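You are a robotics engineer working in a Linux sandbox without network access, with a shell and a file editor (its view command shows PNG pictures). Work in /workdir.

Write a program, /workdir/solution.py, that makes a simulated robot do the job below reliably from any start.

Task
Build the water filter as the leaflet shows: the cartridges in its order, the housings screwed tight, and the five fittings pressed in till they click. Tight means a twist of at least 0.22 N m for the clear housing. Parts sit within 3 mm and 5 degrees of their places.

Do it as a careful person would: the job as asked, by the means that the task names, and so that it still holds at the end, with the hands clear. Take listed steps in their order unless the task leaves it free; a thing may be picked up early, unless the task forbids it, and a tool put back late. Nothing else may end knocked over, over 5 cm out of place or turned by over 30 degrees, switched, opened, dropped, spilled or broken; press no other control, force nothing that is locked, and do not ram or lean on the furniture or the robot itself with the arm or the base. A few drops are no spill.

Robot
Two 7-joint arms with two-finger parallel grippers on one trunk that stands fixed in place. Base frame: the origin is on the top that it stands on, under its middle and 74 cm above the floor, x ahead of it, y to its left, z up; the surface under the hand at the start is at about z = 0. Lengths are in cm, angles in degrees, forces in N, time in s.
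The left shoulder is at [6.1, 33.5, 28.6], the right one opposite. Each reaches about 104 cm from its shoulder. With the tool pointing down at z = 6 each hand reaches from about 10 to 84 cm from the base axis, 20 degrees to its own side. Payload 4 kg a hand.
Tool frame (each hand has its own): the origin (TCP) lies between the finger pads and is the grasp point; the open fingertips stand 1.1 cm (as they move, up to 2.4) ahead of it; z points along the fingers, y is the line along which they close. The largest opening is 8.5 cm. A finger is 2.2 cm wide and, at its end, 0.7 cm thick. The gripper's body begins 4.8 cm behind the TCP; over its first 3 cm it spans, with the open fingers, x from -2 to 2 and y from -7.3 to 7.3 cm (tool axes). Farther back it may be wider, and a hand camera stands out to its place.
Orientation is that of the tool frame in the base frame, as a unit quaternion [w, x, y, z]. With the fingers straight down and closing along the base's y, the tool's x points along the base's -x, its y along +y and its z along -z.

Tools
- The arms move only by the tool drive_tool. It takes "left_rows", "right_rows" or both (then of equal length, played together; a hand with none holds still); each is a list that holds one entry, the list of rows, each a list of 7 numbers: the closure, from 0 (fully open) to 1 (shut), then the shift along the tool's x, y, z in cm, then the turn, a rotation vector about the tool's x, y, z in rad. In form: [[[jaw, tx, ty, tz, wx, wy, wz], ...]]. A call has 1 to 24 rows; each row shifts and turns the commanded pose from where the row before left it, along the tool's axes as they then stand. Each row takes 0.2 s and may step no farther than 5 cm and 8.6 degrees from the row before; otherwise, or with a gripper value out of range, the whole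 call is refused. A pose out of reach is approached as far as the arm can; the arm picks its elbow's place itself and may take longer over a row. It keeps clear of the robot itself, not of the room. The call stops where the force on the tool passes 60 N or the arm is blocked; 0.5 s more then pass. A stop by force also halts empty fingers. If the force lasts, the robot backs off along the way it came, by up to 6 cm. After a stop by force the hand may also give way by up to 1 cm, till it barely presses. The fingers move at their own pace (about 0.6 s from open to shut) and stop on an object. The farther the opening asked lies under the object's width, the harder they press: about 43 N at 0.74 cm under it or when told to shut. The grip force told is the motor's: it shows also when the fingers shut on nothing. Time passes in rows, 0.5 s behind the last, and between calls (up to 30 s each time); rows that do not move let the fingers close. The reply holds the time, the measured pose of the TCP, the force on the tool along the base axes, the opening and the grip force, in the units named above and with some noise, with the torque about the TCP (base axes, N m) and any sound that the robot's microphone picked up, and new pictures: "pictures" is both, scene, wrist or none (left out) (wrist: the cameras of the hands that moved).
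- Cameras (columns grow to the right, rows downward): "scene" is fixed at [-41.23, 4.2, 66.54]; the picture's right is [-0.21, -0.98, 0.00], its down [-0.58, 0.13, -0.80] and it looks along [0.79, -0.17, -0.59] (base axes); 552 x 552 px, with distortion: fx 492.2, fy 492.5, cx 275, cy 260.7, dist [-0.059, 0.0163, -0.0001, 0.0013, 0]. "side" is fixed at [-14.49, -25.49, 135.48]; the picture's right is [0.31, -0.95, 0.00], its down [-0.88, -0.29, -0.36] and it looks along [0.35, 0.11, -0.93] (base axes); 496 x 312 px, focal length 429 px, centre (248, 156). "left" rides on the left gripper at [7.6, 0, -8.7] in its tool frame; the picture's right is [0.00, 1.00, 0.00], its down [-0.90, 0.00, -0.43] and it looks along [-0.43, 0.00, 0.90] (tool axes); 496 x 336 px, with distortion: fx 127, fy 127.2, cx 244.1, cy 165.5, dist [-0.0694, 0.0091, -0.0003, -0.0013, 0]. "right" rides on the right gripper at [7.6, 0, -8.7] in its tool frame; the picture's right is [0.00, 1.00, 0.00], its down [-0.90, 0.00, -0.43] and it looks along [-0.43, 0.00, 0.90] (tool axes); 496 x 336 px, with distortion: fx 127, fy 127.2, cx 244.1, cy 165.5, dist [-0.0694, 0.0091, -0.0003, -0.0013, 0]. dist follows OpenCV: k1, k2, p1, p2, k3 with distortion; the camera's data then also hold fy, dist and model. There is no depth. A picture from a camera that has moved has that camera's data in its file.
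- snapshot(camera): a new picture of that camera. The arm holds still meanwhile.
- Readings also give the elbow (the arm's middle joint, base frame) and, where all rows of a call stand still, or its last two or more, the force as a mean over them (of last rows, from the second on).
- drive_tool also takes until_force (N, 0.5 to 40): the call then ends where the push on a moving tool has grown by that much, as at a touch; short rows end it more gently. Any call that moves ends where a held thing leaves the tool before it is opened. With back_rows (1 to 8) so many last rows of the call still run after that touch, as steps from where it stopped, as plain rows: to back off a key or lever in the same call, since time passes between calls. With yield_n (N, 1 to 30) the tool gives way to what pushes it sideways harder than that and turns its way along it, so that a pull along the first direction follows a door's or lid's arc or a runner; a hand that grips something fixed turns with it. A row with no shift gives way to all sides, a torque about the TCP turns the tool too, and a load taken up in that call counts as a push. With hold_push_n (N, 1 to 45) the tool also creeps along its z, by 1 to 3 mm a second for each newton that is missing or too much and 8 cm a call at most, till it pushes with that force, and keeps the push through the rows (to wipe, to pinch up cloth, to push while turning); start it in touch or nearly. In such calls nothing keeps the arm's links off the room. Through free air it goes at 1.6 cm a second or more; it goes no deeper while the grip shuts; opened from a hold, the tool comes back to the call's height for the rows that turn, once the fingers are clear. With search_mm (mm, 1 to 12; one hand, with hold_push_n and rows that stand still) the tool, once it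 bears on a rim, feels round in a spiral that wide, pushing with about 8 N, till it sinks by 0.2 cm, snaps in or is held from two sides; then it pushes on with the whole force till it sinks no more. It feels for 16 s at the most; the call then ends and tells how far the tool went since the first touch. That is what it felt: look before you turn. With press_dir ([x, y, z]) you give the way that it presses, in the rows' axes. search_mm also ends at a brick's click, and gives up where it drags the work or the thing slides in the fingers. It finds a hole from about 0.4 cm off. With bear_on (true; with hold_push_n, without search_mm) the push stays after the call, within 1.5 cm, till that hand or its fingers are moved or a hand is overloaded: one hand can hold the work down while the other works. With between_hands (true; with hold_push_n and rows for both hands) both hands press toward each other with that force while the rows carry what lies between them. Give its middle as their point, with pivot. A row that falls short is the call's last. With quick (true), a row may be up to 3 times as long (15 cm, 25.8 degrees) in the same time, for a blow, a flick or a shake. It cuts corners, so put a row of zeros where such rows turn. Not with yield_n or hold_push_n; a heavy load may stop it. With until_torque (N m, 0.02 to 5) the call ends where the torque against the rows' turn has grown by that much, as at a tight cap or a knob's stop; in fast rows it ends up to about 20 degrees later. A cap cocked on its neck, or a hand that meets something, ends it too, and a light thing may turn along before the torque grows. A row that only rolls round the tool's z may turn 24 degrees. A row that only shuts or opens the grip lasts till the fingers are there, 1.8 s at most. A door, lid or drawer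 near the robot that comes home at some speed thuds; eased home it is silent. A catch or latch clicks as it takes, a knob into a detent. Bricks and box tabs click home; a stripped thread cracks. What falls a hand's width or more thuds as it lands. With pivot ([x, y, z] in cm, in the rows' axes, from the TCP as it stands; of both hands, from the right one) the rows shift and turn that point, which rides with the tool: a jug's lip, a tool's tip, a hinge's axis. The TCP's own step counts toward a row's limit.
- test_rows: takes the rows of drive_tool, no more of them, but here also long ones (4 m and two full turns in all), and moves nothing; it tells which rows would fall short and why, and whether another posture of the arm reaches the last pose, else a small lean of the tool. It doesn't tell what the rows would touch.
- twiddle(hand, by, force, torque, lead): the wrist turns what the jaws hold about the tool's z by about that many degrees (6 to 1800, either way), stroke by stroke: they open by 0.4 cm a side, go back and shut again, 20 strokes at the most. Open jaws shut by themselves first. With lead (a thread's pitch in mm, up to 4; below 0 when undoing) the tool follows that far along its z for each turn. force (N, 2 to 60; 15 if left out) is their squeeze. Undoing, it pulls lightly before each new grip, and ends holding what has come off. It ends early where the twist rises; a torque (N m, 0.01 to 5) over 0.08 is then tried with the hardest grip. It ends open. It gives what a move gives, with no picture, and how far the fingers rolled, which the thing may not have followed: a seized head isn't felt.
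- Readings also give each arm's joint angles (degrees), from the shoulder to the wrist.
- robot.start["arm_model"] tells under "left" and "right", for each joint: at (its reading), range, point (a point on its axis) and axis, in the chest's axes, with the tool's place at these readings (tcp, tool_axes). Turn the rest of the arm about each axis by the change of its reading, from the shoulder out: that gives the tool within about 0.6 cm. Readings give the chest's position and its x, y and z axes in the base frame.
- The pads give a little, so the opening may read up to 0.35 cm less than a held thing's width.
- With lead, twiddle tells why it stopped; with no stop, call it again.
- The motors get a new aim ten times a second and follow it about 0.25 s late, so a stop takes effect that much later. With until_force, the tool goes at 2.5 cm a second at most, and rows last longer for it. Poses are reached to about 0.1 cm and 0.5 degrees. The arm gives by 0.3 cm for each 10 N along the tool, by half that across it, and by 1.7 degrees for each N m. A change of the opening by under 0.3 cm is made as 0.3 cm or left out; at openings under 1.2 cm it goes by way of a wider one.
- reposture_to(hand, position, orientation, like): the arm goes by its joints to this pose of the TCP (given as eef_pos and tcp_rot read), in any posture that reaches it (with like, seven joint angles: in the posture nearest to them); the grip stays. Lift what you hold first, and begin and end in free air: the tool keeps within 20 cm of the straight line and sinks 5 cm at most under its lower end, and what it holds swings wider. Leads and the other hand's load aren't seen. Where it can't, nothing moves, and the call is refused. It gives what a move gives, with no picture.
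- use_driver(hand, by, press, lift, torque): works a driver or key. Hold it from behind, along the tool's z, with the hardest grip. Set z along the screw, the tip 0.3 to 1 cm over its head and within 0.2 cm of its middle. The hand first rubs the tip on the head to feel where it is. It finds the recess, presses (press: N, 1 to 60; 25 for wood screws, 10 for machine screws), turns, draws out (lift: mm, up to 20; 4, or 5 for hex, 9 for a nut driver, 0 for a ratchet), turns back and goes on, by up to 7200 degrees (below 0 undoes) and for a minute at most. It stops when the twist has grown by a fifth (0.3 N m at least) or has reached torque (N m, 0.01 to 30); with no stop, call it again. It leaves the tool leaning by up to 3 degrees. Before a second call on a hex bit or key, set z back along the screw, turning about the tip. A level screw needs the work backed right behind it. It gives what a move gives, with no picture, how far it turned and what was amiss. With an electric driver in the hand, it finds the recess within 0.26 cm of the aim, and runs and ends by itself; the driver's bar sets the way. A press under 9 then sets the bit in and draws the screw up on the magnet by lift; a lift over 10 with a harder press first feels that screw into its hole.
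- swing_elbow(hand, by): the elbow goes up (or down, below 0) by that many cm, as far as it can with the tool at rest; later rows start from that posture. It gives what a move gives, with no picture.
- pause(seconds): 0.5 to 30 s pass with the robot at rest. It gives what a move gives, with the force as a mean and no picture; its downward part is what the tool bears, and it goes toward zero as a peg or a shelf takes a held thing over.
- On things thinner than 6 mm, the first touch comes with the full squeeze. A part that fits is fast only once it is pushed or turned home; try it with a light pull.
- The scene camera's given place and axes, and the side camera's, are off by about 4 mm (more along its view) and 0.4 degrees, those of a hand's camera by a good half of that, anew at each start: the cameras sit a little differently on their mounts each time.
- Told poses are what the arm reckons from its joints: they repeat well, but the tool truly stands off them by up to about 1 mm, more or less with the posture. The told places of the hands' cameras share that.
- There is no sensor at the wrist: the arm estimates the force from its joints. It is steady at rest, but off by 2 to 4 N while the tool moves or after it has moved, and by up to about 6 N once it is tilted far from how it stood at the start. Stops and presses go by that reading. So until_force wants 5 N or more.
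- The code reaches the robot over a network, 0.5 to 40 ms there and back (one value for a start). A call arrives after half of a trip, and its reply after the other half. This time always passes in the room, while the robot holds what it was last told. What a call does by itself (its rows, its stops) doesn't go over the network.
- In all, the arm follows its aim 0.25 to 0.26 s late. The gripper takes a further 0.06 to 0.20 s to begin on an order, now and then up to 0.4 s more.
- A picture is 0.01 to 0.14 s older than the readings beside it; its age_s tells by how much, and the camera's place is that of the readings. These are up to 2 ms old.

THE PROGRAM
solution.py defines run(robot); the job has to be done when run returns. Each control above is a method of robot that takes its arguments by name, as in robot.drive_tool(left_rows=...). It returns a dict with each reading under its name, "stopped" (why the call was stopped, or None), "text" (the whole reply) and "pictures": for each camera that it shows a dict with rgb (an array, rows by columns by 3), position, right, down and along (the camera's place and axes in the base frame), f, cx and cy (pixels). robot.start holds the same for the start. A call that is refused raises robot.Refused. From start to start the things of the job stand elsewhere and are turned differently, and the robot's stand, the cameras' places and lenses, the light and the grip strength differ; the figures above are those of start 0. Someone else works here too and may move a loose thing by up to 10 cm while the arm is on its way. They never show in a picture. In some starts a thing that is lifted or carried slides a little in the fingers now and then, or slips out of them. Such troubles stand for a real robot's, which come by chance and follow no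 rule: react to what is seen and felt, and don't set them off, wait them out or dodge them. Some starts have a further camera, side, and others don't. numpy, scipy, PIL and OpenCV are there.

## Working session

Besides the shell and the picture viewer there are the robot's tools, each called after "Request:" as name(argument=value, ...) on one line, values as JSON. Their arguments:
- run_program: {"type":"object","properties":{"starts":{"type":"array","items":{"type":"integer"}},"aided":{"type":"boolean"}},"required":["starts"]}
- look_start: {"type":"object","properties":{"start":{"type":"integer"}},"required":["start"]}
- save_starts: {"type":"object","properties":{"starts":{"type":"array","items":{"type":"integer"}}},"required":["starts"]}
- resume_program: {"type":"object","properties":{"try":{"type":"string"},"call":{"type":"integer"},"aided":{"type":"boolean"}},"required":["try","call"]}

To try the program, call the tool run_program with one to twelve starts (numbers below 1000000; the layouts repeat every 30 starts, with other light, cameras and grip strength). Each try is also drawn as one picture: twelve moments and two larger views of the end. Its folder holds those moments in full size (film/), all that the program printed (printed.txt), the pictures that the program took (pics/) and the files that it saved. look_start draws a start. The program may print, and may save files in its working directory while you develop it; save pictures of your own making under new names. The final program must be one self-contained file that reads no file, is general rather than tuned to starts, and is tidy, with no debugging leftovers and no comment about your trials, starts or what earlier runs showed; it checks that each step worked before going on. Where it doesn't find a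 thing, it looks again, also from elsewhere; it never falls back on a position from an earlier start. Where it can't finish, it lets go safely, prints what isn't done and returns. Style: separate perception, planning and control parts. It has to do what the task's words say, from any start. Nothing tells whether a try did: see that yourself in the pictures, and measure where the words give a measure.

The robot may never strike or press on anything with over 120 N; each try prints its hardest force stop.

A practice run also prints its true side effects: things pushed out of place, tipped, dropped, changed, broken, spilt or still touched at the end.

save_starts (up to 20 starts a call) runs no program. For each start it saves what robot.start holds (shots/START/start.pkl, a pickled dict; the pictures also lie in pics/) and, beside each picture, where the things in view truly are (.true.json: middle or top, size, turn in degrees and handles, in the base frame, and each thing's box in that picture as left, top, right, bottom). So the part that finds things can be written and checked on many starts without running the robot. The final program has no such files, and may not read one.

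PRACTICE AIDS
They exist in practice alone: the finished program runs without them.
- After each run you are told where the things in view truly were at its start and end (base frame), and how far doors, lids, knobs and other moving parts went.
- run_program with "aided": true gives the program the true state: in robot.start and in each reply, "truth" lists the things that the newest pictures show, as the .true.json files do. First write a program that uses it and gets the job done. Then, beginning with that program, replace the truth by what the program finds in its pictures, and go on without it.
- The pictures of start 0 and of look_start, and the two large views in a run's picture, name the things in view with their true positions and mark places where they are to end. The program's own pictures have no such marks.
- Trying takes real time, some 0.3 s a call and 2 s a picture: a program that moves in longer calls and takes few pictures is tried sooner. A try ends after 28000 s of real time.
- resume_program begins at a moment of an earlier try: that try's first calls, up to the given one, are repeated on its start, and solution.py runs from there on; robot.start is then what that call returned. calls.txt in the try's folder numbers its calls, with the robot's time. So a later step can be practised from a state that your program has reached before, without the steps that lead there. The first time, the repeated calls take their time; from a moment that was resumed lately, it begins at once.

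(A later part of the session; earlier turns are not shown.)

```bash
cd /workdir/dev; cat src/f_world.py src/g_rig.py src/fg_grips.py
```

```text
# ======================================================================================
# Planning: the things on the bench
# ======================================================================================

SURE = 0.22


@dataclass(eq=False)
class Thing:
    kind: str
    at: np.ndarray
    built: bool = False

    @property
    def shape(self):
        return SHAPES[self.kind]

    @property
    def centre(self):
        return apply(self.at, self.shape.middle)

    def solid(self, margin=0.0):
        return Drums(BULKS[self.kind], self.at, margin)


@dataclass(eq=False)
class Seat:
    """A place on the manifold, the kind of part that belongs there, and the part once it is in."""
    kind: str
    place: tuple
    name: str
    thing: Thing = None
    done: bool = False


def seats_in_order(cartridges):
    """The leaflet's steps, for its order of the cartridges."""
    layers = (["seal"] * 3, ["tube"] * 3, cartridges, ["collar"] * 3, ["housing"] * 3)
    names = {name: f"{name} cartridge" for name in CARTRIDGES}
    seats = [Seat(kind, SOCKETS[i], f"the {names.get(kind, kind)} of socket {i + 1}")
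             for layer in layers for i, kind in enumerate(layer)]
    return seats + [Seat(kind, PORTS[kind], f"the {kind}") for kind in ("plug", "gauge", "connector", "tap", "knob")]


class World:
    """Where everything is, as far as the pictures have shown."""

    def __init__(self, manifold):
        self.manifold = self.room = manifold
        self.leaflet, self.racks, self.things, self.surveyed = manifold @ LEAFLET_USUAL, {}, [], False

    def loose(self, kind=None):
        return [thing for thing in self.things if not thing.built and kind in (None, thing.kind)]

    def missing(self, kind):
        return KIT[kind] - sum(thing.kind == kind for thing in self.things)

    def pose_of(self, seat, height):
        return self.manifold @ pose((*seat.place, height))

    def assembly(self):
        """The manifold with the parts built onto it, as one shape."""
        back = inverse(self.manifold)
        return Shape(sum((placed(thing.shape.drums, back @ thing.at) for thing in self.things
                          if thing.built and thing.kind != "seal"), MANIFOLD.drums))

    def move_manifold(self, at):
        for thing in self.things:
            if thing.built:
                thing.at = at @ inverse(self.manifold) @ thing.at
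        self.manifold = at

    def walls(self):
        return [Block(self.room, (-200, WALL_BACK, -1), (200, 200, 200)),
                Block(self.room, (WALL_RIGHT, -200, -1), (200, 200, 200))]

    def solids(self, without=()):
        half = LEAFLET_WIDTH / 2
        solids = [*self.walls(),
                  Block(self.leaflet @ LEAFLET_LEAN, (-half, 0, 0), (half, 25, LEAFLET_HEIGHT),
                        0.6 if self.surveyed else 4.5),
                  Balls(MAST_FOOT, 0.3), Balls(MAST_POLE, 1.0),
                  Block(self.manifold, PLATE_LOW, PLATE_HIGH), Drums(MANIFOLD, self.manifold)]
        for name, at in self.racks.items():
            size = RACKS[name] + (0.3, 0.3, 0)
            solids.append(Block(at, size * (-0.5, -0.5, 0), size * (0.5, 0.5, 1) - 0.2 * (name == "seal") * EZ))
            solids += [Drums(PEGS, at)] * (name == "tube")
        return solids + [thing.solid() for thing in self.things if thing not in without]

    def plan_of(self, views, centre=None, radius=None):
        """The pictures laid flat over the whole bench or round a point."""
        if centre is not None:
            return Plan(views, centre[:2] - radius - 8, centre[:2] + radius + 8, 0.3 if radius < 8 else 0.4)
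        corners = apply(self.room, np.c_[np.stack(grid(*zip(BENCH_LOW, BENCH_HIGH)), -1), np.zeros(4)])
        return Plan(views, corners.min(0)[:2], corners.max(0)[:2], 0.5)

    def open_bench(self, plan):
        half = LEAFLET_WIDTH / 2
        return (plan.within(self.room, BENCH_LOW, BENCH_HIGH) & ~plan.within(self.manifold, PLATE_LOW, PLATE_HIGH)
                & ~plan.within(self.leaflet, (-half, 0), (half, 40)))

    def in_reach(self, plan, arms):
        """The cells of the open bench on which a hand could take a part."""
        apart = np.min([norm((plan.points - arm.shoulder)[..., :2]) for arm in arms.values()], 0)
        return self.open_bench(plan) & (apart > 8) & (apart < 72) & (norm(plan.points) > 8) & (plan.points[..., 0] > 0)

    def floors(self, plan, kind, without=(), anywhere=False):
        """The heights at which a part may rest, with the free cells and the ways of resting for each."""
        points = plan.points.reshape(-1, 3)
        free = np.ones(len(points), bool)
        for thing in self.things:
            if thing not in without:
                level = np.c_[points[:, :2], np.full(len(points), thing.centre[2]), np.zeros(len(points))]
                free &= gaps([thing.solid()], level, 1.0, bench=False) > 0.5
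                free &= norm(points[:, :2] - thing.centre[:2]) > (3.2 if thing.kind == "seal" else 0)
        free = free.reshape(plan.points.shape[:2])
        bench, floors = self.open_bench(plan) & free, []
        for name, at in self.racks.items():
            top = plan.within(at, -RACKS[name] / 2, RACKS[name] / 2)
            bench &= ~plan.within(at, -RACKS[name] / 2 + 1, RACKS[name] / 2 - 1)
            if name == kind or anywhere:
                floors.append((float(RACKS[name][2]), top & free, RESTS[kind] if anywhere else [UPRIGHT]))
        if anywhere:
            plate = plan.within(self.manifold, PLATE_LOW, PLATE_HIGH) & free
            for port in PORTS.values():
                plate &= norm(plan.points - apply(self.manifold, (*port, 0))) > 1.5
            floors.append((PLATE_TOP, plate, RESTS[kind]))
        return floors + [(0.0, bench, [UPRIGHT] if kind in STANDING and not anywhere else RESTS[kind])]

    def take_stock(self, plan, anywhere=False):
        """Adds the parts of the kit that the plan shows and that aren't known yet. Gives the doubtful finds."""
        doubtful = []
        for kind in KIT:
            missing = self.missing(kind)
            found = search(kind, plan, self.floors(plan, kind, (), anywhere), missing + 4) if missing else []
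            for score, at in found:
                thing = Thing(kind, at)
                if missing and all(norm(thing.centre - known.centre) > 2.6 and
                                   known.solid().distance(thing.centre[None])[0] > 0 for known in self.things):
                    missing -= 1
                    if score > SURE:
                        self.things.append(thing)
                    else:
                        doubtful.append(thing)
        return doubtful
# ======================================================================================
# Control: the robot
# ======================================================================================

class Trouble(Exception):
    """A step that didn't go as planned."""


class NoWay(Trouble):
    """There is no free path or no room for a hand."""


class Rig:
    """The robot's controls, in terms of poses, and its newest readings."""

    def __init__(self, robot):
        self.robot, self.state = robot, dict(robot.start)
        self.arms = {h: Arm(robot.start["arm_model"][h], np.array(robot.start["chest position"])) for h in HANDS}
        self.asked = {h: FULL_OPENING for h in HANDS}
        self.mounts = {h: np.eye(4) for h in HANDS}
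        self.clicks = 0
        self.bench = np.c_[box_points((0, -50), (56, 50), 2.0), np.zeros(28 * 50)]

    def call(self, control, **arguments):
        try:
            reply = getattr(self.robot, control)(**arguments)
        except self.robot.Refused as refusal:
            raise Trouble(f"{control} was refused: {refusal}")
        self.state.update(reply)
        self.clicks += any(line.startswith("heard") and ("snap" in line or "click" in line)
                           for line in reply.get("text", "").splitlines())
        return reply

    def tool(self, hand):
        w, *xyz = self.state[f"{hand}_tcp_rot"]
        return pose(self.state[f"{hand}_eef_pos"], Rotation.from_quat([*xyz, w]).as_matrix())

    def joints(self, hand):
        return np.radians(self.state[f"{hand}_joint angles"])

    def opening(self, hand):
        return min(self.state[f"{hand}_gripper_width"], FULL_OPENING)

    def force(self, hand):
        return np.array(self.state[f"{hand}_force"])

    def twist(self, hand):
        return self.state[f"{hand}_wrist_torque"][2]

    def body(self, hand):
        return np.concatenate([self.arms[hand].link_balls(self.joints(hand)),
                               moved(self.tool(hand), hand_balls(self.opening(hand)))])

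    def view(self, camera, picture=None, load=None):
        picture = picture or self.call("snapshot", camera=camera)["pictures"][camera]
        blockers = [MAST_FOOT, MAST_POLE]
        for hand in HANDS:
            body = self.body(hand)
            blockers += [self.arms[hand].column, body[:-len(CAMERA_BODY)] if hand == camera else body]
        if load is not None:
            eye = np.r_[picture["position"], 0]
            blockers.append(eye + (load - eye) * (1 + 1.5 * load[:, 3] / norm((load - eye)[:, :3]))[:, None])
        view = View(picture, np.concatenate(blockers), self.bench, camera)
        view.frame = view.told @ self.mounts.get(camera, np.eye(4))
        return view

    def drive(self, hand, poses, opening=None, **options):
        """Plays a chain of poses that begins at the tool's, one row for each step. Gives the last reply."""
        if opening is not None:
            self.asked[hand] = float(np.clip(opening, 0, FULL_OPENING))
        steps = inverse(poses[:-1]) @ poses[1:]
        rows = np.c_[np.full(len(steps), 1 - self.asked[hand] / FULL_OPENING), steps[:, :3, 3],
                     to_rotvec(steps[:, :3, :3])]
        for part in np.array_split(rows, -(-len(rows) // 24)):
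            reply = self.call("drive_tool", **{f"{hand}_rows": [part.tolist()]}, **options)
            if reply["stopped"]:
                break
        return reply

    def line(self, hand, goal, opening=None, step=ROW_STEP, **options):
        return self.drive(hand, resample([self.tool(hand), goal], step), opening, **options)

    def stand(self, hand, rows=1, opening=None, **options):
        return self.drive(hand, np.tile(np.eye(4), (rows + 1, 1, 1)), opening, **options)

    def grip(self, hand, opening):
        self.stand(hand, opening=opening)
        return self.opening(hand)

    def shift(self, hand, by, **options):
        return self.line(hand, shifted(self.tool(hand), by), **options)

    def tip_height(self, hand):
        fingers = moved(self.tool(hand), finger_balls(self.opening(hand)))
        return (fingers[:, 2] - fingers[:, 3]).min()

    def miss(self, hand, goal):
        """How far the tool stands from a pose; a degree counts as a fifth of a cm."""
        return rows_needed(np.array([self.tool(hand), goal]), 1.0, 5 * DEG)[0]
# ======================================================================================
# Planning: grips and moves
# ======================================================================================

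MOST_TILT = 63 * DEG
LIFT, HOVER, SPREAD = 4.5, 2.0, 2.2


@dataclass
class Grips:
    """Tool poses in a part's frame and their costs, by grip and by azimuth round the part.

    For each grip also the width between the pads and the opening with which the fingers come and go.
    """
    tools: np.ndarray
    costs: np.ndarray
    widths: np.ndarray
    openings: np.ndarray

    def __getitem__(self, index):
        return Grips(*(values[index] for values in vars(self).values()))


@dataclass
class Stance:
    """A pose of a part, the height that fingertips must stay above, and how far it rises to be clear.

    With some slack the fingers may brush what stands next to it.
    """
    at: np.ndarray
    floor: float
    rise: float = LIFT
    tilt: float = MOST_TILT
    faces: int = 0
    slack: float = 0.0


@dataclass
class Move:
    """Ways in which one hand can take a part, best first. Without a stop-over the part goes to its seat."""
    hand: str
    tools: np.ndarray
    costs: np.ndarray
    widths: np.ndarray
    openings: np.ndarray
    stopover: Stance = None


def all_round(tips, pitches, costs, widths, openings, count=24):
    """Grips from the places of the fingertips and the tool's pitch against the part's axis."""
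    rotation = about(EY, pitches) @ DOWN
    tools = pose(tips - tip_reach(widths)[:, None] * rotation[..., 2], rotation)
    tools = spun(np.arange(count) * 2 * np.pi / count) @ tools[:, None]
    return Grips(tools, np.tile(costs[:, None], count), widths, openings)


def on_edge(point, pitches):
    """Places of the fingertips' middle that put their lowest edge on a point."""
    return point + (PAD_HALF_WIDTH * np.sign(pitches))[:, None] * (about(EY, pitches) @ DOWN)[..., 0]


def fitting_round(kind, grips):
    """The grips, without those in which the hand would meet the part anywhere but with its pads."""
    part = [Drums(BULKS[kind], np.eye(4))]
    count = None if kind == "tap" else 1
    for width in np.unique(grips.widths):
        body = np.concatenate([finger_balls(width + 0.6)]
                              + [hand_balls(width + SPREAD) + [0, 0, -back, 0.15] for back in (0, 3)])
        alike = np.flatnonzero(grips.widths == width)
        for batch in np.array_split(alike, len(alike) // 40 + 1):
            room = gaps(part, moved(grips.tools[batch, :count], body), 0.1, False).min(-1)
            grips.costs[batch] += np.where(room > 0, 0, np.inf)
    return grips[np.isfinite(grips.costs).any(1)]


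@lru_cache(None)
def grips_of(kind):
    """All grips across a part's axis in which a stretch of one of its drums lies well on the pads."""
    if kind == "seal":
        pitches = np.arange(-3, 4) * 12 * DEG
        tips = on_edge(np.array([0, 2.64, 0.04]), pitches) - np.outer(np.sign(pitches), 0.5 * DOWN[0])
        return all_round(tips, pitches, 8 * np.abs(pitches), np.full(7, 0.65), np.full(7, SPREAD))
    shape = BULKS[kind]
    top = shape.hull[:, 2].max()
    pitches, heights, depths = grid(np.arange(-10, 11) * 15 * DEG, np.arange(0.1, top, max(0.12, top / 36)),
                                    (-0.3, -0.15, 0, 0.12, 0.25, 0.45, 0.7, 1.1, 1.8))
    rotation = about(EY, pitches) @ DOWN
    tips = heights[:, None] * EZ + depths[:, None] * rotation[..., 2]
    finger = apply(pose(tips, rotation), balls(np.linspace(-1.2, 1.2, 13), [0], np.arange(-4.1, 0.15, 0.2), 0)[:, :3])
    half = np.sqrt(np.maximum(shape.girth(finger[..., 2]) ** 2 - finger[..., 0] ** 2, 0)).max(1)
    axis = np.arange(0.025, top, 0.05)
    x, _, z = np.moveaxis(apply(inverse(pose(tips, rotation)), np.outer(axis, EZ)), -1, 0)
    bite = np.minimum(PAD_HALF_WIDTH - np.abs(x), np.minimum(-z, z + PAD_LENGTH))
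    contact = (bite > 0.05) & (shape.girth(axis) > np.maximum(half[:, None] - 0.01, 0))
    hold, bite = np.clip(0.05 * contact.sum(1), 0.01, 2.4), (bite * contact).max(1)
    lever = np.abs(contact @ axis / np.maximum(contact.sum(1), 1) - top / 2) * np.abs(np.sin(pitches))
    costs = 2.5 / hold + 3 * np.maximum(0.8 - bite, 0) + 0.4 * lever + 0.2 * depths
    widths = 2 * (shape.girth(axis) * contact).max(1)
    good = (hold > 0.45) & (bite > 0.25) & ((kind != "housing") | (widths < 4) | (np.abs(pitches) > 25 * DEG))
    grips = all_round(tips[good], pitches[good], costs[good], widths[good], widths[good] + SPREAD,
                      10 if kind == "knob" else 24)
    if kind == "knob":
        flat_or_corner = np.outer(grips.widths > 2.5, np.resize([1, -1], 10))
        grips.tools = grips.tools @ pose(0.15 * flat_or_corner[..., None] * EY)
    return fitting_round(kind, grips)


@lru_cache(None)
def presses_of(kind):
    """Tool poses that put the fingertips where a part is pressed: on its top, its ring or its shoulder."""
    height, opening = {"seal": (0.5, 5.15), "tap": (3.6, 1.3)}.get(kind, (SHAPES[kind].hull[:, 2].max(), 0.0))
    pitches = np.array([-55, -45, -35, 35, 45, 55] if kind == "tap" else [-36, -24, -12, 0, 12, 24, 36]) * DEG
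    openings = np.full(len(pitches), opening)
    grips = all_round(on_edge(height * EZ, pitches), pitches, 4 * np.abs(pitches), openings, openings)
    if kind == "tap":
        raised = moved(shifted(grips.tools, 0.4 * EZ), hand_balls(opening))
        grips.costs[gaps([Drums(SHAPES[kind], np.eye(4))], raised, 0.5, False).min(-1) < 0.2] = np.inf
    return grips


def way_out(tools, widths):
    """The tool drawn back along its fingers till they are clear of the part."""
    return tools @ pose(np.multiply.outer(-4.0 - widths / 2, EZ))


def rough_costs(grips, stance):
    """What each grip costs on a part in this stance, as far as its tilt and its fingertips' height tell."""
    tools = stance.at @ grips.tools
    x, y, z, height = np.moveaxis(tools[..., 2, :], -1, 0)
    tilt = np.arccos(np.clip(-z, -1, 1))
    spare = (height + z * tip_reach(grips.widths)[:, None] - PAD_HALF_WIDTH * np.abs(x)
             - (grips.openings[:, None] / 2 + 0.7) * np.abs(y) - stance.floor)
    costs = grips.costs / 2 + 2.5 * tilt ** 2 + 10 * np.abs(y) + 4 * np.maximum(0.25 - spare, 0)
    return np.where((tilt < stance.tilt) & (spare > 0), costs, np.inf)


def stance_costs(arm, solids, grips, stance):
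    """What each grip costs an arm on a part in this stance; infinite where the hand can't come, stand and go."""
    costs = rough_costs(grips, stance)
    tools = stance.at @ grips.tools
    stops = np.stack([tools, shifted(tools, stance.rise * EZ), way_out(tools, grips.widths[:, None])], 2)
    own = solids + [Balls(arm.column, 0.5)]
    fingers = len(finger_balls(0))
    for opening in np.unique(grips.openings):
        live = np.isfinite(costs) & (grips.openings == opening)[:, None]
        body = moved(stops[live], hand_balls(opening))
        near = gaps(own, body[..., :fingers, :], 1.0, False).min((1, 2), initial=1)
        far = gaps(own, body[..., fingers:, :], 2.0).min((1, 2), initial=2)
        costs[live] += np.where((near > 0.05 - stance.slack) & (far > 0.5 - stance.slack / 4),
                                2 * (1 - near) + 1.5 * (2 - far) + 20 * np.maximum(-near, 0), np.inf)
    live = np.isfinite(costs)
    costs[live] += reach_cost(arm, solids, stops[live]).max(1, initial=0)
    return costs


def facing_cost(faces, angle):
    miss = np.abs(wrap(faces * angle)) / max(faces, 1)
    return 5 * (miss > 2 * DEG) + 3 * miss


def shortlist(grips, source, target):
    """For each pitch, width and azimuth the best grip and one elsewhere on the part, each also with less spread."""
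    rough = rough_costs(grips, source) + rough_costs(grips, target).min(1, keepdims=True)
    family = np.unique(np.c_[grips.tools[:, 0, :3, 2], grips.widths].round(2), axis=0, return_inverse=True)[1].ravel()
    places, chosen = grips.tools[:, 0, :3, 3], set()
    for kin in (np.flatnonzero(family == f) for f in range(family.max() + 1)):
        costs = rough[kin]
        for _ in range(2):
            best = costs.argmin(0)
            chosen |= set(kin[best[np.isfinite(costs.min(0))]])
            costs = np.where(cdist(places[kin], places[kin[best]]) > 0.8, costs, np.inf)
    grips = grips[np.tile(np.array(sorted(chosen), int), 2)]
    grips.openings[len(chosen):] -= 1.3
    grips.costs[len(chosen):] += 2.5
    return grips


def best_move(arms, solids, grips, source, target):
    """The cheapest way to take a part from one stance to another in one grip, or None."""
    grips, best = shortlist(grips, source, target), None
    count = grips.costs.shape[1]
    turns = facing_cost(target.faces, np.subtract.outer(np.arange(count), np.arange(count)) * 2 * np.pi / count)
    for hand, arm in arms.items():
        near = solids + [Balls(a.column, 0.5) for a in arms.values() if a is not arm]
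        costs = stance_costs(arm, near, grips, source)
        live = np.isfinite(costs).any(1)
        costs[live] += (stance_costs(arm, near, grips[live], target)[:, None] + turns).min(2, initial=np.inf)
        g, a = np.unravel_index(np.argsort(costs, None)[:min(20, np.isfinite(costs).sum())], costs.shape)
        if len(g) and (best is None or costs[g[0], a[0]] < best.costs[0]):
            best = Move(hand, grips.tools[g, a], costs[g, a], grips.widths[g], grips.openings[g])
    return best


def free_spots(world, solids, arms, near, size, count):
    """Places on the bench with room round them that these arms reach with ease."""
    cells = box_points(BENCH_LOW + 7, BENCH_HIGH - 7, 2.5)
    points = apply(world.room, np.c_[cells, np.zeros(len(cells))])
    room = np.min([gaps(solids, np.c_[points + z * EZ, np.zeros(len(points))], 16, False) for z in (1, 8)], 0)
    room = np.minimum(room, gaps(world.walls(), np.c_[points, np.full(len(points), 9)], 16, False)) - size / 2
    costs = 0.7 * np.maximum(9 - room, 0) + 0.02 * norm(points - near) + np.where(room > 2.5, 0, np.inf)
    for arm in arms:
        costs += 0.4 * np.maximum(np.abs(norm((points - arm.shoulder)[:, :2]) - 46) - 8, 0) + 2 * arm.backward(points)
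    spots = []
    while len(spots) < count and np.isfinite(costs.min()):
        spots.append(points[costs.argmin()])
        costs[norm(points - spots[-1]) < 9] = np.inf
    return spots


def rests_on_the_way(kind):
    """The ways in which a part can be set down safely, the more upright one first."""
    return [UPRIGHT, LYING] if kind in (*STANDING, "housing") else [RESTS["tap"][0] if kind == "tap" else LYING]


def stopovers(world, solids, arms, thing, rest, count=3):
    """Stances on the bench for these arms. A lying part has its top toward one side of the first arm."""
    size = np.ptp(thing.shape.hull, axis=0)
    drop = 0.3 * (size[2] < 5 and thing.kind not in STANDING)
    for spot in free_spots(world, solids, arms, thing.centre, size[0] if rest == UPRIGHT else size[2], count):
        for yaw in [0] if rest == UPRIGHT else heading(arms[0].shoulder - spot) + np.array([50, -50, 110, -110]) * DEG:
            yield Stance(pose(spot + drop * EZ, about(EZ, yaw)) @ rest_pose(thing.kind, rest), floor_for(thing.kind, 0))


def floor_for(kind, level):
    return level if kind == "seal" else level + 0.1


def stance_of(world, thing):
    """How a part stands now, with the rims and ports that it may be standing among."""
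    low = apply(thing.at, thing.shape.hull)[:, 2].min()
    over_plate = Block(world.manifold, PLATE_LOW, PLATE_HIGH + 20 * EZ).distance(thing.centre) < 0
    if over_plate and lean(thing.at) < 20 * DEG:
        fitting = FITS[thing.kind]
        return Stance(thing.at, max(floor_for(thing.kind, low), fitting.fingers), max(LIFT, fitting.entry + HOVER - low))
    return Stance(thing.at, floor_for(thing.kind, low))


def seat_stance(world, seat):
    fitting = FITS[seat.kind]
    return Stance(world.pose_of(seat, fitting.release), fitting.fingers, fitting.entry + HOVER - fitting.release,
                  DEG if seat.kind == "housing" else MOST_TILT, FACES.get(seat.kind, 0))


def plan_move(arms, world, thing, seat, direct_only=False):
    """A move to the seat, or else to a stop-over. Fingers may brush other things only where nothing else works."""
    solids, grips, target = world.solids(without=[thing]), grips_of(thing.kind), seat_stance(world, seat)
    for slack in (0.0,) if direct_only else (0.0, 0.6, 1.2):
        source = replace(stance_of(world, thing), slack=slack)
        move = best_move(arms, solids, grips, source, target)
        if move or direct_only:
            return move
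        move = move_to_stopover(arms, world, thing, source, target)
        if move:
            return move
    return None


def move_to_stopover(arms, world, thing, source, target):
    """The best move to a stance from which the seat can be reached, if need be by way of an upright stance."""
    solids, grips = world.solids(without=[thing]), grips_of(thing.kind)
    around = solids + [Balls(arm.column) for arm in arms.values()]
    takers, bringers = ([arms[move.hand]] if move else []
                        for move in (best_move(arms, solids, grips, stance, stance) for stance in (source, target)))
    teams = [takers] if takers == bringers else [bringers + takers, takers]
    goals, offers = [(0.0, target)], []
    for rest in rests_on_the_way(thing.kind) if takers else []:
        onward = []
        for stance in (s for team in teams for s in stopovers(world, around, team, thing, rest)):
            first = best_move(arms, solids, grips, source, stance)
            if first or rest == UPRIGHT:
                seconds = ((cost, best_move(arms, solids, grips, stance, goal)) for cost, goal in goals)
                onward.append((next((cost + move.costs[0] for cost, move in seconds if move), 99), stance))
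            if first and norm(stance.at - source.at).max() > 1:
                offers.append((first.costs[0] + onward[-1][0], replace(first, stopover=stance)))
            if sum(cost < 99 for cost, _ in offers) > (1 if rest == UPRIGHT else 3):
                break
        if any(cost < 99 for cost, _ in offers):
            break
        goals += sorted(onward, key=lambda goal: goal[0])[:1]
    return min(offers, key=lambda offer: offer[0])[1] if offers else None
```

```bash
cd /workdir/dev; cat src/d_perception.py
```

```text
# ======================================================================================
# Perception
# ======================================================================================

def ramp(x, low, high):
    return np.clip((x - low) / (high - low), 0, 1)


def sample(image, pixels):
    flat = np.clip(pixels, -9, 9999).reshape(1, -1, 2).astype(np.float32)
    if not flat.size:
        return np.zeros(pixels.shape[:-1] + image.shape[2:], np.float32)
    chunks = [cv2.remap(image, flat[:, i:i + 30000], None, cv2.INTER_LINEAR, borderMode=cv2.BORDER_REPLICATE)[0]
              for i in range(0, flat.shape[1], 30000)]
    return np.concatenate(chunks).reshape(pixels.shape[:-1] + image.shape[2:])


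class View:
    """A picture with its camera, its colours measured against the bench and the robot masked out."""

    def __init__(self, picture, blockers, bench, camera=None):
        self.camera = camera
        axes = np.array([picture["right"], picture["down"], picture["along"]]).T
        self.told = self.frame = pose(picture["position"], Rotation.from_matrix(axes).as_matrix())
        self.focal = np.array([picture["f"], picture.get("fy", picture["f"])])
        self.centre = np.array([picture["cx"], picture["cy"]]) - 0.5
        self.dist = np.array(picture.get("dist", np.zeros(5)), float)
        rgb = picture["rgb"].astype(np.float32)
        self.size = np.array(rgb.shape[1::-1])
        self.depth = self._depth_of(blockers)
        grey = sample(rgb, self.project(bench)[self.sees(bench)])
        self.colour = rgb / np.maximum(np.median(grey if len(grey) > 30 else rgb.reshape(-1, 3), 0), 20)
        self.features = {}

    @property
    def eye(self):
        return self.frame[:3, 3]

    def project(self, points):
        local = (points - self.eye) @ self.frame[:3, :3]
        z = np.maximum(local[..., 2], 0.25 * norm(local[..., :2]) + 1e-6)
        x, y = local[..., 0] / z, local[..., 1] / z
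        k1, k2, p1, p2, k3 = self.dist
        r2 = x * x + y * y
        held = np.minimum(r2, 1.6 * dot(self.size / self.focal, self.size / self.focal) / 4)
        gain = 1 + held * (k1 + held * (k2 + held * k3))
        return np.stack([x * gain + 2 * p1 * x * y + p2 * (r2 + 2 * x * x),
                         y * gain + p1 * (r2 + 2 * y * y) + 2 * p2 * x * y], -1) * self.focal + self.centre

    def rays(self, pixels):
        flat = cv2.undistortPointsIter(((pixels - self.centre) / self.focal).reshape(-1, 1, 2), np.eye(3),
                                       self.dist, None, None, (cv2.TERM_CRITERIA_COUNT, 15, 0))[:, 0]
        return unit(np.c_[flat, np.ones(len(flat))]) @ self.frame[:3, :3].T

    def _depth_of(self, blockers):
        width, height = (self.size + 2) // 3
        rows, columns = grid(np.arange(height) * 3.0 + 1, np.arange(width) * 3.0 + 1)
        rays = self.rays(np.c_[columns, rows]).astype(np.float32)
        depth = np.full(len(rays), 999, np.float32)
        for *centre, radius in blockers:
            line = np.array(centre) - self.eye
            if norm(line) > radius + 0.3:
                hit = rays @ unit(line).astype(np.float32) > np.sqrt(1 - (radius / norm(line)) ** 2)
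                depth[hit] = np.minimum(depth[hit], norm(line))
        return cv2.erode(depth.reshape(height, width), np.ones((3, 3), np.uint8))

    def sees(self, points, pixels=None):
        pixels = self.project(points) if pixels is None else pixels
        inside = ((pixels > 2) & (pixels < self.size - 3)).all(-1)
        cell = (np.clip(pixels, 0, self.size - 1) / 3).astype(int)
        return inside & (norm(points - self.eye) < self.depth[cell[..., 1], cell[..., 0]])

    def scale(self, points):
        """Pixels to the cm at these points."""
        return self.focal[0] / np.maximum(norm(points - self.eye), 1)

    def feature(self, name):
        """A map of how much each pixel looks like one thing: 0 to 1, or -1 to 1 for light against dark."""
        if name not in self.features:
            self.features[name] = np.rint(self._feature(name) * 100).astype(np.int8)
        return self.features[name] * np.float32(0.01)

    def _feature(self, name):
        r, g, b = np.moveaxis(self.colour, -1, 0)
        light = (r + g + b) / 3
        soft = light + 0.25
        if name == "red":
            return ramp(np.minimum(r - 2 * g + b, r - b) / soft, 0.12, 0.5)
        if name == "needle":
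            return ramp((r - (g + b) / 2) / soft, -0.1, 0.5)
        if name == "green":
            return ramp((g - np.maximum(r, b)) / soft, 0.05, 0.25)
        if name == "blue":
            return ramp(np.minimum(b - r, 3 * (b - g)) / soft, 0.18, 0.45)
        if name == "warm":
            return ramp((r - b) / soft, 0.25, 0.5) * (1 - self.feature("red"))
        if name == "wood":
            return ramp((r - b) / soft, 0.14, 0.32) * (1 - self.feature("red"))
        plain = 1 - ramp(np.ptp(self.colour, axis=-1) / soft, 0.22, 0.45)
        if name == "white":
            return ramp(light, 1.15, 1.45) * plain
        if name == "black":
            return ramp(light, 0.72, 0.48) * plain
        if name == "light":
            return ramp(light, 0.6, 2.2)
        if name == "plain":
            return plain
        if name == "dial":
            return self.feature("white") - self.feature("black")
        around = cv2.medianBlur(np.clip(light * 100, 0, 255).astype(np.uint8), 25) / np.float32(100)
        contrast = (light - around) / (around + 0.1) * plain
        return np.clip(contrast / np.where(contrast > 0, 0.25, 0.5), -1, 1)


def measure_edges(shape, at, view, reach):
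    """For each edge point of the shape: its place, pixels per cm of motion, the offset found and its strength."""
    spacing = np.clip(2.5 / view.scale(at[:3, 3]), 0.25, 0.9)
    points, normals, behind, ahead = shape.edges(apply(inverse(at), view.eye), spacing)
    points, normals = apply(at, points), normals @ at[:3, :3].T
    seen = view.sees(points)
    points, normals, behind, ahead = points[seen], normals[seen], behind[seen], ahead[seen]
    pixels = view.project(points)
    along = unit(view.project(points + 0.01 * np.cross(normals, unit(points - view.eye))) - pixels)
    across = along[:, ::-1] * [1, -1]
    rate = dot(view.project(points + 0.01 * normals) - pixels, across) / 0.01
    across *= np.sign(rate)[:, None]
    steps = np.arange(-reach - 1.25, reach + 1.3, 0.5)
    line = pixels[:, None] + steps[:, None] * across[:, None]
    profile = sum(sample(view.colour, line + side * along[:, None]) for side in (-0.7, 0, 0.7)) / 3
    change = profile[:, 3:] - profile[:, :-3]
    steps = steps[:-3] + 0.75
    hue = HUE[ahead] - HUE[behind]
    level = BRIGHTNESS[ahead] - BRIGHTNESS[behind]
    sign = np.where((level > 0).all(1), 1, 0) - np.where((level < 0).all(1), 1, 0)
    light = np.where(sign[:, None] == 0, np.abs(change.mean(-1)), sign[:, None] * change.mean(-1))
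    response = np.maximum(np.where(norm(hue)[:, None] > 0.2, dot(change, unit(hue)[:, None]), light), 0)
    left, middle, right = response[:, :-2], response[:, 1:-1], response[:, 2:]
    merit = np.sqrt(middle) * np.exp(-(steps[1:-1] / reach) ** 2) * ((middle >= left) & (middle >= right))
    best = np.arange(len(points)), merit.argmax(1)
    left, middle, right = left[best], middle[best], right[best]
    offset = steps[1:-1][best[1]] + np.clip(0.25 * (right - left) / (2 * middle - left - right + 1e-6), -0.3, 0.3)
    strength = ramp(middle, 0.02, 0.12) * (merit[best] > 0) * np.where((norm(hue) > 0.2) | (sign != 0), 1, 0.6)
    return points, normals * np.abs(rate)[:, None], offset, strength


def motion_rows(points, gradients, frame):
    """How each edge point's offset grows with a shift along and a turn about the frame's axes."""
    axes = frame[:3, :3]
    return np.c_[gradients @ axes, np.cross(points - frame[:3, 3], gradients) @ axes]


def nudge(frame, step):
    return frame @ pose(step[:3], from_rotvec(step[3:])) @ inverse(frame)


def robust_step(rows, offsets, weights, slack, spent, reach):
    """Least squares with outliers weighed down; slack is how far each unknown is expected to go."""
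    prior = np.diag(1 / np.square(slack))
    step = np.zeros(rows.shape[1])
    for width in (reach, 0.6 * reach, 0.35 * reach, 0.25 * reach):
        w = weights / (1 + ((offsets - rows @ step) / width) ** 2) ** 2
        step = np.linalg.solve(rows.T @ (rows * w[:, None]) + prior, rows.T @ (w * offsets) - prior @ spent)
    return step


def fit(shape, at, views, slack, axes=np.eye(3), pivot=None, reaches=(4, 3, 2, 1.5)):
    """Moves a shape until its edges lie on those of the pictures. Gives the pose and the share of edges met."""
    frame = pose(apply(at, shape.hull.mean(0)) if pivot is None else pivot, axes)
    spent, support = np.zeros(6), 0.0
    for reach in reaches:
        points, gradients, offsets, strengths = (
            np.concatenate(x) for x in zip(*(measure_edges(shape, at, view, reach) for view in views)))
        if len(points) < 8:
            return at, 0.0
        rows = motion_rows(points, gradients, frame)
        step = robust_step(rows, offsets, strengths, np.maximum(slack, 1e-4), spent, reach)
        motion = nudge(frame, step)
        at, frame, spent = motion @ at, pose(apply(motion, frame[:3, 3]), axes), spent + step
        support = float(np.mean(strengths * np.exp(-((offsets - rows @ step) / 0.8) ** 2)))
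    return at, support


def calibrate(shape, at, views, mounts):
    """Finds the manifold's pose and how each hand camera sits on its mount, from views all round it."""
    names = list(mounts)
    slack = np.r_[[5, 5, 0.03, 1e-4, 1e-4, 1], np.tile([0.25, 0.25, 0.5] + [0.005] * 3, len(names))]
    spent = np.zeros(len(slack))
    for reach in (4, 3, 2, 1.5, 1.5):
        blocks = []
        for view in views:
            view.frame = view.told @ mounts[view.camera]
            points, gradients, offsets, strengths = measure_edges(shape, at, view, reach)
            rows = np.zeros((len(points), len(slack)))
            first = 6 + 6 * names.index(view.camera)
            rows[:, :6] = motion_rows(points, gradients, at)
            rows[:, first:first + 6] = -motion_rows(points, gradients, view.frame)
            blocks.append((rows, offsets, 0.3 * strengths))
        step = robust_step(*(np.concatenate(x) for x in zip(*blocks)), slack, spent, reach)
        spent += step
        at = nudge(at, step[:6]) @ at
        for name, part in zip(names, step[6:].reshape(-1, 6)):
            mounts[name] = mounts[name] @ nudge(np.eye(4), part)
    for view in views:
        view.frame = view.told @ mounts[view.camera]
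    return at


class Plan:
    """The pictures laid flat over a patch of the bench, height by height."""

    def __init__(self, views, low, high, cell):
        self.views, self.low, self.cell = views, np.array(low, float), cell
        xs, ys = (np.arange(a, b, cell) for a, b in zip(low, high))
        self.points = np.stack(np.meshgrid(xs, ys, [0.0], indexing="ij"), -1)[:, :, 0].astype(np.float32)
        self.maps, self.layers = {}, {}

    def _maps(self, z):
        if z not in self.maps:
            points = self.points + np.float32(z * EZ)
            self.maps[z] = []
            for view in self.views:
                pixels = view.project(points)
                line = points - view.eye
                weight = view.sees(points, pixels) * ramp(unit(line) @ view.frame[:3, 2], 0.3, 0.7)
                weight *= (view.scale(points) * line[..., 2] / norm(line)) ** 2
                self.maps[z].append((cv2.convertMaps(np.clip(pixels, -9, 9999).astype(np.float32), None,
                                                     cv2.CV_16SC2), weight.astype(np.float16)))
        return self.maps[z]

    def coverage(self, z=0.0):
        return sum(weight.astype(np.float32) for _, weight in self._maps(z))

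    def layer(self, feature, z):
        if (feature, z) not in self.layers:
            total = sum(cv2.remap(view.feature(feature), *maps, cv2.INTER_LINEAR) * weight
                        for view, (maps, weight) in zip(self.views, self._maps(z)))
            self.layers[feature, z] = total / (self.coverage(z) + 0.3)
        return self.layers[feature, z]

    def match(self, template, angle=0.0):
        """The score of a template (feature, height, points, weights)... turned by an angle, at each cell."""
        score = np.zeros(self.points.shape[:2], np.float32)
        for feature, z, points, weights in template:
            cells = np.rint(points @ about(EZ, angle)[:2, :2].T / self.cell).astype(int)
            half = np.abs(cells).max()
            kernel = np.zeros((2 * half + 1,) * 2, np.float32)
            np.add.at(kernel, tuple((cells + half).T), weights)
            score += cv2.filter2D(self.layer(feature, z), -1, kernel, borderType=cv2.BORDER_CONSTANT)
        return score

    def best(self, template, angles):
        scores = np.full(self.points.shape[:2], -9, np.float32)
        chosen = np.zeros_like(scores)
        for angle in angles:
            score = self.match(template, angle)
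            chosen[score > scores] = angle
            scores = np.maximum(score, scores)
        return scores, chosen

    def within(self, frame, low, high):
        local = apply(inverse(frame), self.points.reshape(-1, 3))[:, :2]
        return ((local > low[:2]) & (local < high[:2])).all(1).reshape(self.points.shape[:2])

    def peaks(self, scores, count, apart, least):
        scores, found = scores.copy(), []
        while len(found) < count and scores.max() > least:
            cell = np.unravel_index(scores.argmax(), scores.shape)
            found.append(cell)
            scores[norm(self.points - self.points[cell]) < apart] = -9
        return found


def patch(feature, z, points, weight):
    points = np.asarray(points, float).reshape(-1, 2)
    return feature, z, points, np.full(len(points), weight / len(points))


def box_points(low, high, step):
    return np.stack(grid(*(np.arange(a + step / 2, b, step) for a, b in zip(low[:2], high[:2]))), -1)


def frame_points(low, high, width, step):
    points = box_points(low[:2] - width, high[:2] + width, step)
    return points[((points < low[:2]) | (points > high[:2])).any(1)]


def find_manifold(views):
    """The white plate with its coloured ports. Gives its pose and a score of up to about 1."""
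    plan = Plan(views, (-15, -75), (85, 75), 0.8)
    spot = box_points((-0.8, -0.8), (0.8, 0.8), 0.8)
    template = [patch("white", PLATE_TOP, box_points(PLATE_LOW, PLATE_HIGH, 0.8), 0.8),
                patch("white", PLATE_TOP, frame_points(PLATE_LOW, PLATE_HIGH, 3, 0.8), -0.8)]
    template += [patch(PORT_LOOKS[name], 3.0, spot + PORTS[name], 0.2) for name in ("plug", "knob", "connector")]
    scores, angles = plan.best(template, np.arange(0, 360, 3) * DEG)
    cell = np.unravel_index(scores.argmax(), scores.shape)
    at = pose(plan.points[cell], about(EZ, angles[cell]))
    at, _ = fit(MANIFOLD, at, views, [2, 2, 0, 0, 0, 0.05], reaches=(4, 3, 2))
    return at, float(scores[cell])


# For each part: the feature that shows it, and the looks that count for and against that feature.
MARKS = {"tube": "blue", "seal": "red", "white": "white", "black": "black", "orange": "warm", "collar": "relief",
         "housing": "blue", "plug": "red", "gauge": "dial", "connector": "blue", "knob": "green", "tap": "relief"}
LIKENESS = {"red": "red", "green": "green", "blue": "blue", "sky": "blue", "orange": "warm", "white": "white",
            "black": "black"}


@lru_cache(None)
def part_template(kind, rest, floor):
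    """What a resting part looks like from above: its marks, layer by layer, and the bare ring round it."""
    shape, at, mark = SHAPES[kind], shifted(rest_pose(kind, rest), floor * EZ), MARKS[kind]
    hull, back = apply(at, shape.hull), inverse(at)
    cells = box_points(hull.min(0) - 2, hull.max(0) + 2, 0.25)
    eye = apply(back, 900 * EZ)
    looks, depth = shape.cast(eye, unit(apply(back, np.c_[cells, np.zeros(len(cells))]) - eye))
    covered, top = looks > 0, 900 - np.minimum(depth, 900)
    sign = np.ones(len(cells))
    if mark in ("relief", "dial"):
        sign[np.isin(looks, (LOOK["black"], LOOK["dim"]))] = -1
    if kind == "collar" and rest == UPRIGHT:
        hole = norm(cells) < shape.bore[0]
        covered, top[hole], sign[hole] = covered | hole, floor + 1.0, -3
    levels = np.array([0.5, 1.2, 2.0, 3.2, 5.0, 7.0, 9.5])
    shares = (1.0, 0.6, 0.3) if rest == UPRIGHT and kind in ("tube", "black", "orange") else (1.0,)
    template = []
    for share in shares:
        layer = levels[np.abs(top[:, None] * share - 0.2 - levels).argmin(1)]
        template += [(mark, z, cells[covered & (layer == z)], sign[covered & (layer == z)]
                      / np.abs(sign[covered]).sum() / len(shares)) for z in np.unique(layer[covered])]
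    if kind not in ("collar", "gauge"):
        apart = cdist(cells, cells[covered]).min(1) * (1.8 if kind == "tap" else 1)
        z = levels[np.abs(np.median(top[covered]) - 0.2 - levels).argmin()]
        template.append(patch(mark, z, cells[(apart > 0.6) & (apart < 1.5)], -0.9))
    return template


def best_views(views, point, count):
    """The views that show a point best: large, from above and not at the picture's edge."""
    merit = []
    for view in views:
        ray = unit(point - view.eye)
        merit.append(view.scale(point) * view.sees(point + np.array([EX, -EX, EY, -EY, 2 * EZ])).mean() ** 2
                     * abs(ray[2]) * ramp(ray @ view.frame[:3, 2], 0.4, 0.8))
    return [views[i] for i in np.argsort(merit)[::-1][:count] if merit[i] > 0.3 * max(merit)]


def likeness(shape, at, views):
    """The share of the shape's picture that has the colours it should have."""
    values = []
    inner = np.concatenate([shape.a + share * shape.length[:, None] * shape.axis for share in (0.2, 0.5, 0.8)])
    rims = shape.hull.reshape(len(shape.a), 2, 16, 3)
    middles = rims.mean(2, keepdims=True)
    rims = 0.3 * middles + 0.6 * rims + 0.1 * middles[:, ::-1]
    points = apply(at, np.concatenate([inner, rims.reshape(-1, 3)[::2]]))
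    for view in views:
        seen = points[view.sees(points)]
        eye = apply(inverse(at), view.eye)
        looks = shape.cast(eye, unit(apply(inverse(at), seen) - eye))[0]
        for name, look in LOOK.items():
            if look and (looks == look).any():
                values.append(sample(view.feature(LIKENESS.get(name, "plain")), view.project(seen[looks == look])))
    return float(np.concatenate(values).mean()) if values else 0.0


def settle(kind, at, views, reaches=(4, 3, 2, 1.5), slack=1.0):
    """Fits a resting part to the pictures. Gives its pose and a score from 0 to 1."""
    shape = SHAPES[kind]
    turn = 0.3 * (abs(at[2, 2]) < 0.99)
    at, support = fit(shape, at, views, [slack, slack, 0, 0, 0, turn], reaches=reaches)
    return at, support * np.sqrt(likeness(shape, at, views))


def tumble(kind, at, views, spread=1.0):
    """The best fit near a pose for a part that may be leaning any way. Gives its pose and its score."""
    shape, random, finds = SHAPES[kind], np.random.default_rng(0), []
    for count, size in ((300, spread), (120, 0.4 * spread)):
        guesses = [shifted(turned(at, from_rotvec(size * random.normal(0, 0.5, 3)), apply(at, shape.middle)),
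                           size * random.normal((0, 0, 0.5), 1.0)) for _ in range(count)]
        guesses = [shifted(guess, max(0, -apply(guess, shape.hull)[:, 2].min()) * EZ) for guess in guesses]
        for guess in sorted(guesses, key=lambda guess: -likeness(shape, guess, views))[:count // 20] + [at]:
            guess, support = fit(shape, guess, views, [1, 1, 1, 0.3, 0.3, 0.3], reaches=(7, 5, 3, 2, 1.5))
            if apply(guess, shape.hull)[:, 2].min() > -0.4:
                finds.append((guess, support * np.sqrt(likeness(shape, guess, views))))
        at, score = max(finds, key=lambda find: find[1], default=(at, 0.0))
    return at, score


def search(kind, plan, floors, tries):
    """Poses at which a part may rest, with their scores, best first. A floor is a height and its cells."""
    found = []
    size = np.ptp(SHAPES[kind].hull, axis=0).max()
    for floor, allowed, rests in floors:
        for rest in rests if allowed.any() else ():
            angles = np.arange(0, 360, 360 if rest[0] % 180 == 0 else 7.5 if size > 6 else 30) * DEG
            scores, chosen = plan.best(part_template(kind, rest, floor), angles)
            scores[~allowed] = -9
            for cell in plan.peaks(scores, tries, 2.5, max(0.06, 0.35 * scores.max())):
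                at = pose(plan.points[cell] + floor * EZ, about(EZ, chosen[cell])) @ rest_pose(kind, rest)
                views = best_views(plan.views, apply(at, SHAPES[kind].middle), 4)
                if views:
                    found.append(settle(kind, at, views)[::-1])
    return sorted(found, key=lambda each: -each[0])


def facing(kind, at, views):
    """The part's pose, turned about its axis to where the pictures show its mark."""
    if kind not in FACE_MARKS:
        return at
    feature, z, radii, mark = FACE_MARKS[kind]
    angles = np.arange(120) * 3 * DEG
    points = apply(at, (np.linspace(*radii, 6)[:, None, None] * direction(angles) + z * EZ).reshape(-1, 3))
    wave = 0j
    for view in views:
        ring = sample(view.feature(feature), view.project(points)).reshape(6, -1).mean(0)
        ring = np.maximum(ring - np.percentile(ring, 85), 0) if FACES[kind] == 1 else ring
        frontal = max(unit(view.eye - points[0]) @ at[:3, 2], 0) ** 8
        wave += frontal * view.sees(points).all() * view.scale(points[0]) * (ring @ np.exp(1j * FACES[kind] * angles))
    return at @ spun(wrap(np.angle(wave) - FACES[kind] * mark) / FACES[kind]) if wave else at


def find_racks(plan, allowed):
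    """The poses of the wooden racks, by name."""
    racks = {}
    for name, size in RACKS.items():
        low, high = -size / 2, size / 2
        template = [patch("wood", size[2], box_points(low, high, 0.4), 1),
                    patch("wood", size[2], frame_points(low, high, 1.5, 0.4), -1)]
        if name == "tube":
            template += [patch("blue", z, PEGS.a[:, :2], 0.3) for z in (2.0, 5.0)]
        if name == "seal":
            template.append(patch("red", size[2], box_points(low, high, 0.4), 4))
        scores, angles = plan.best(template, np.arange(0, 180, 2) * DEG)
        for taken, at in racks.items():
            allowed = allowed & ~plan.within(at, -RACKS[taken] / 2 - 1, RACKS[taken] / 2 + 1)
        scores[~allowed] = -9
        cell = np.unravel_index(scores.argmax(), scores.shape)
        if scores[cell] > 0.42:
            racks[name] = pose(plan.points[cell], about(EZ, angles[cell]))
    return racks


def find_leaflet(views, usual):
    """The leaflet's frame, by the step in brightness at its lower edge and its sides."""
    half = LEAFLET_WIDTH / 2
    lower = np.c_[np.linspace(-half + 1, half - 1, 16), np.zeros((16, 2))]
    side = np.c_[np.full(8, half), np.zeros(8), np.linspace(1, 15, 8)]
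    edge = np.concatenate([lower, side, side * [-1, 1, 1]])
    inward = np.repeat([EZ, -EX, EX], [16, 8, 8], 0)
    views = best_views(views, usual[:3, 3], 8)
    at = usual
    for reach, step, turn in ((7, 1.0, 2.5), (1.2, 0.3, 0.6)):
        x, y, yaw = grid(*[np.arange(-reach, reach + 0.01, step)] * 2, np.arange(-4, 5) * turn * DEG)
        poses = at @ pose(np.c_[x, y, 0 * x], about(EZ, yaw))
        score = 0
        for view in views:
            inner, outer = (apply(poses @ LEAFLET_LEAN, edge + way * 0.6 * step * inward) for way in (1, -1))
            light, pixels = view.feature("light"), view.project(outer)
            rise = sample(light, view.project(inner)) - sample(light, pixels)
            score = score + (np.clip(rise, -0.2, 0.2) * view.sees(outer, pixels)).mean(1)
        at = poses[score.argmax()]
    return at


INKS = {"white": (0.8, 0.78, 0.72), "black": (0.3, 0.3, 0.3), "orange": (0.7, 0.5, 0.33)}
CARTRIDGE_DRAWINGS = np.array([[11.2, 0, 24.6], [13.4, 0, 24.2], [15.6, 0, 23.8]])


def read_cartridges(view, leaflet):
    """The cartridges in the leaflet's third step from left to right, and how clearly that order beats the next."""
    def colours(points):
        points = apply(leaflet @ LEAFLET_LEAN, points.reshape(-1, 3)).reshape(points.shape)
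        return sample(view.colour, view.project(points)), view.sees(points)

    def box(xs, zs):
        return np.stack(grid(xs, [0.0], zs), -1)

    paper, seen = colours(CARTRIDGE_DRAWINGS[1] + box(np.linspace(-5, 5, 21), np.linspace(-3, 1.5, 10)))
    shifts = box(np.linspace(-0.9, 0.9, 13), np.linspace(-0.7, 0.7, 9))
    inks, clear = colours(shifts[:, None, None] + CARTRIDGE_DRAWINGS[:, None] + box((-0.25, 0, 0.25), (-0.4, 0, 0.4)))
    if not clear[len(shifts) // 2].all():
        return None, 0.0
    inks = inks.mean(2) / np.percentile(paper[seen], 70, axis=0)
    misfit = {order: norm(inks - [INKS[name] for name in order]).sum(1).min() for order in permutations(CARTRIDGES)}
    best, second = sorted(misfit, key=misfit.get)[:2]
    return best, float(1 - misfit[best] / misfit[second])
```

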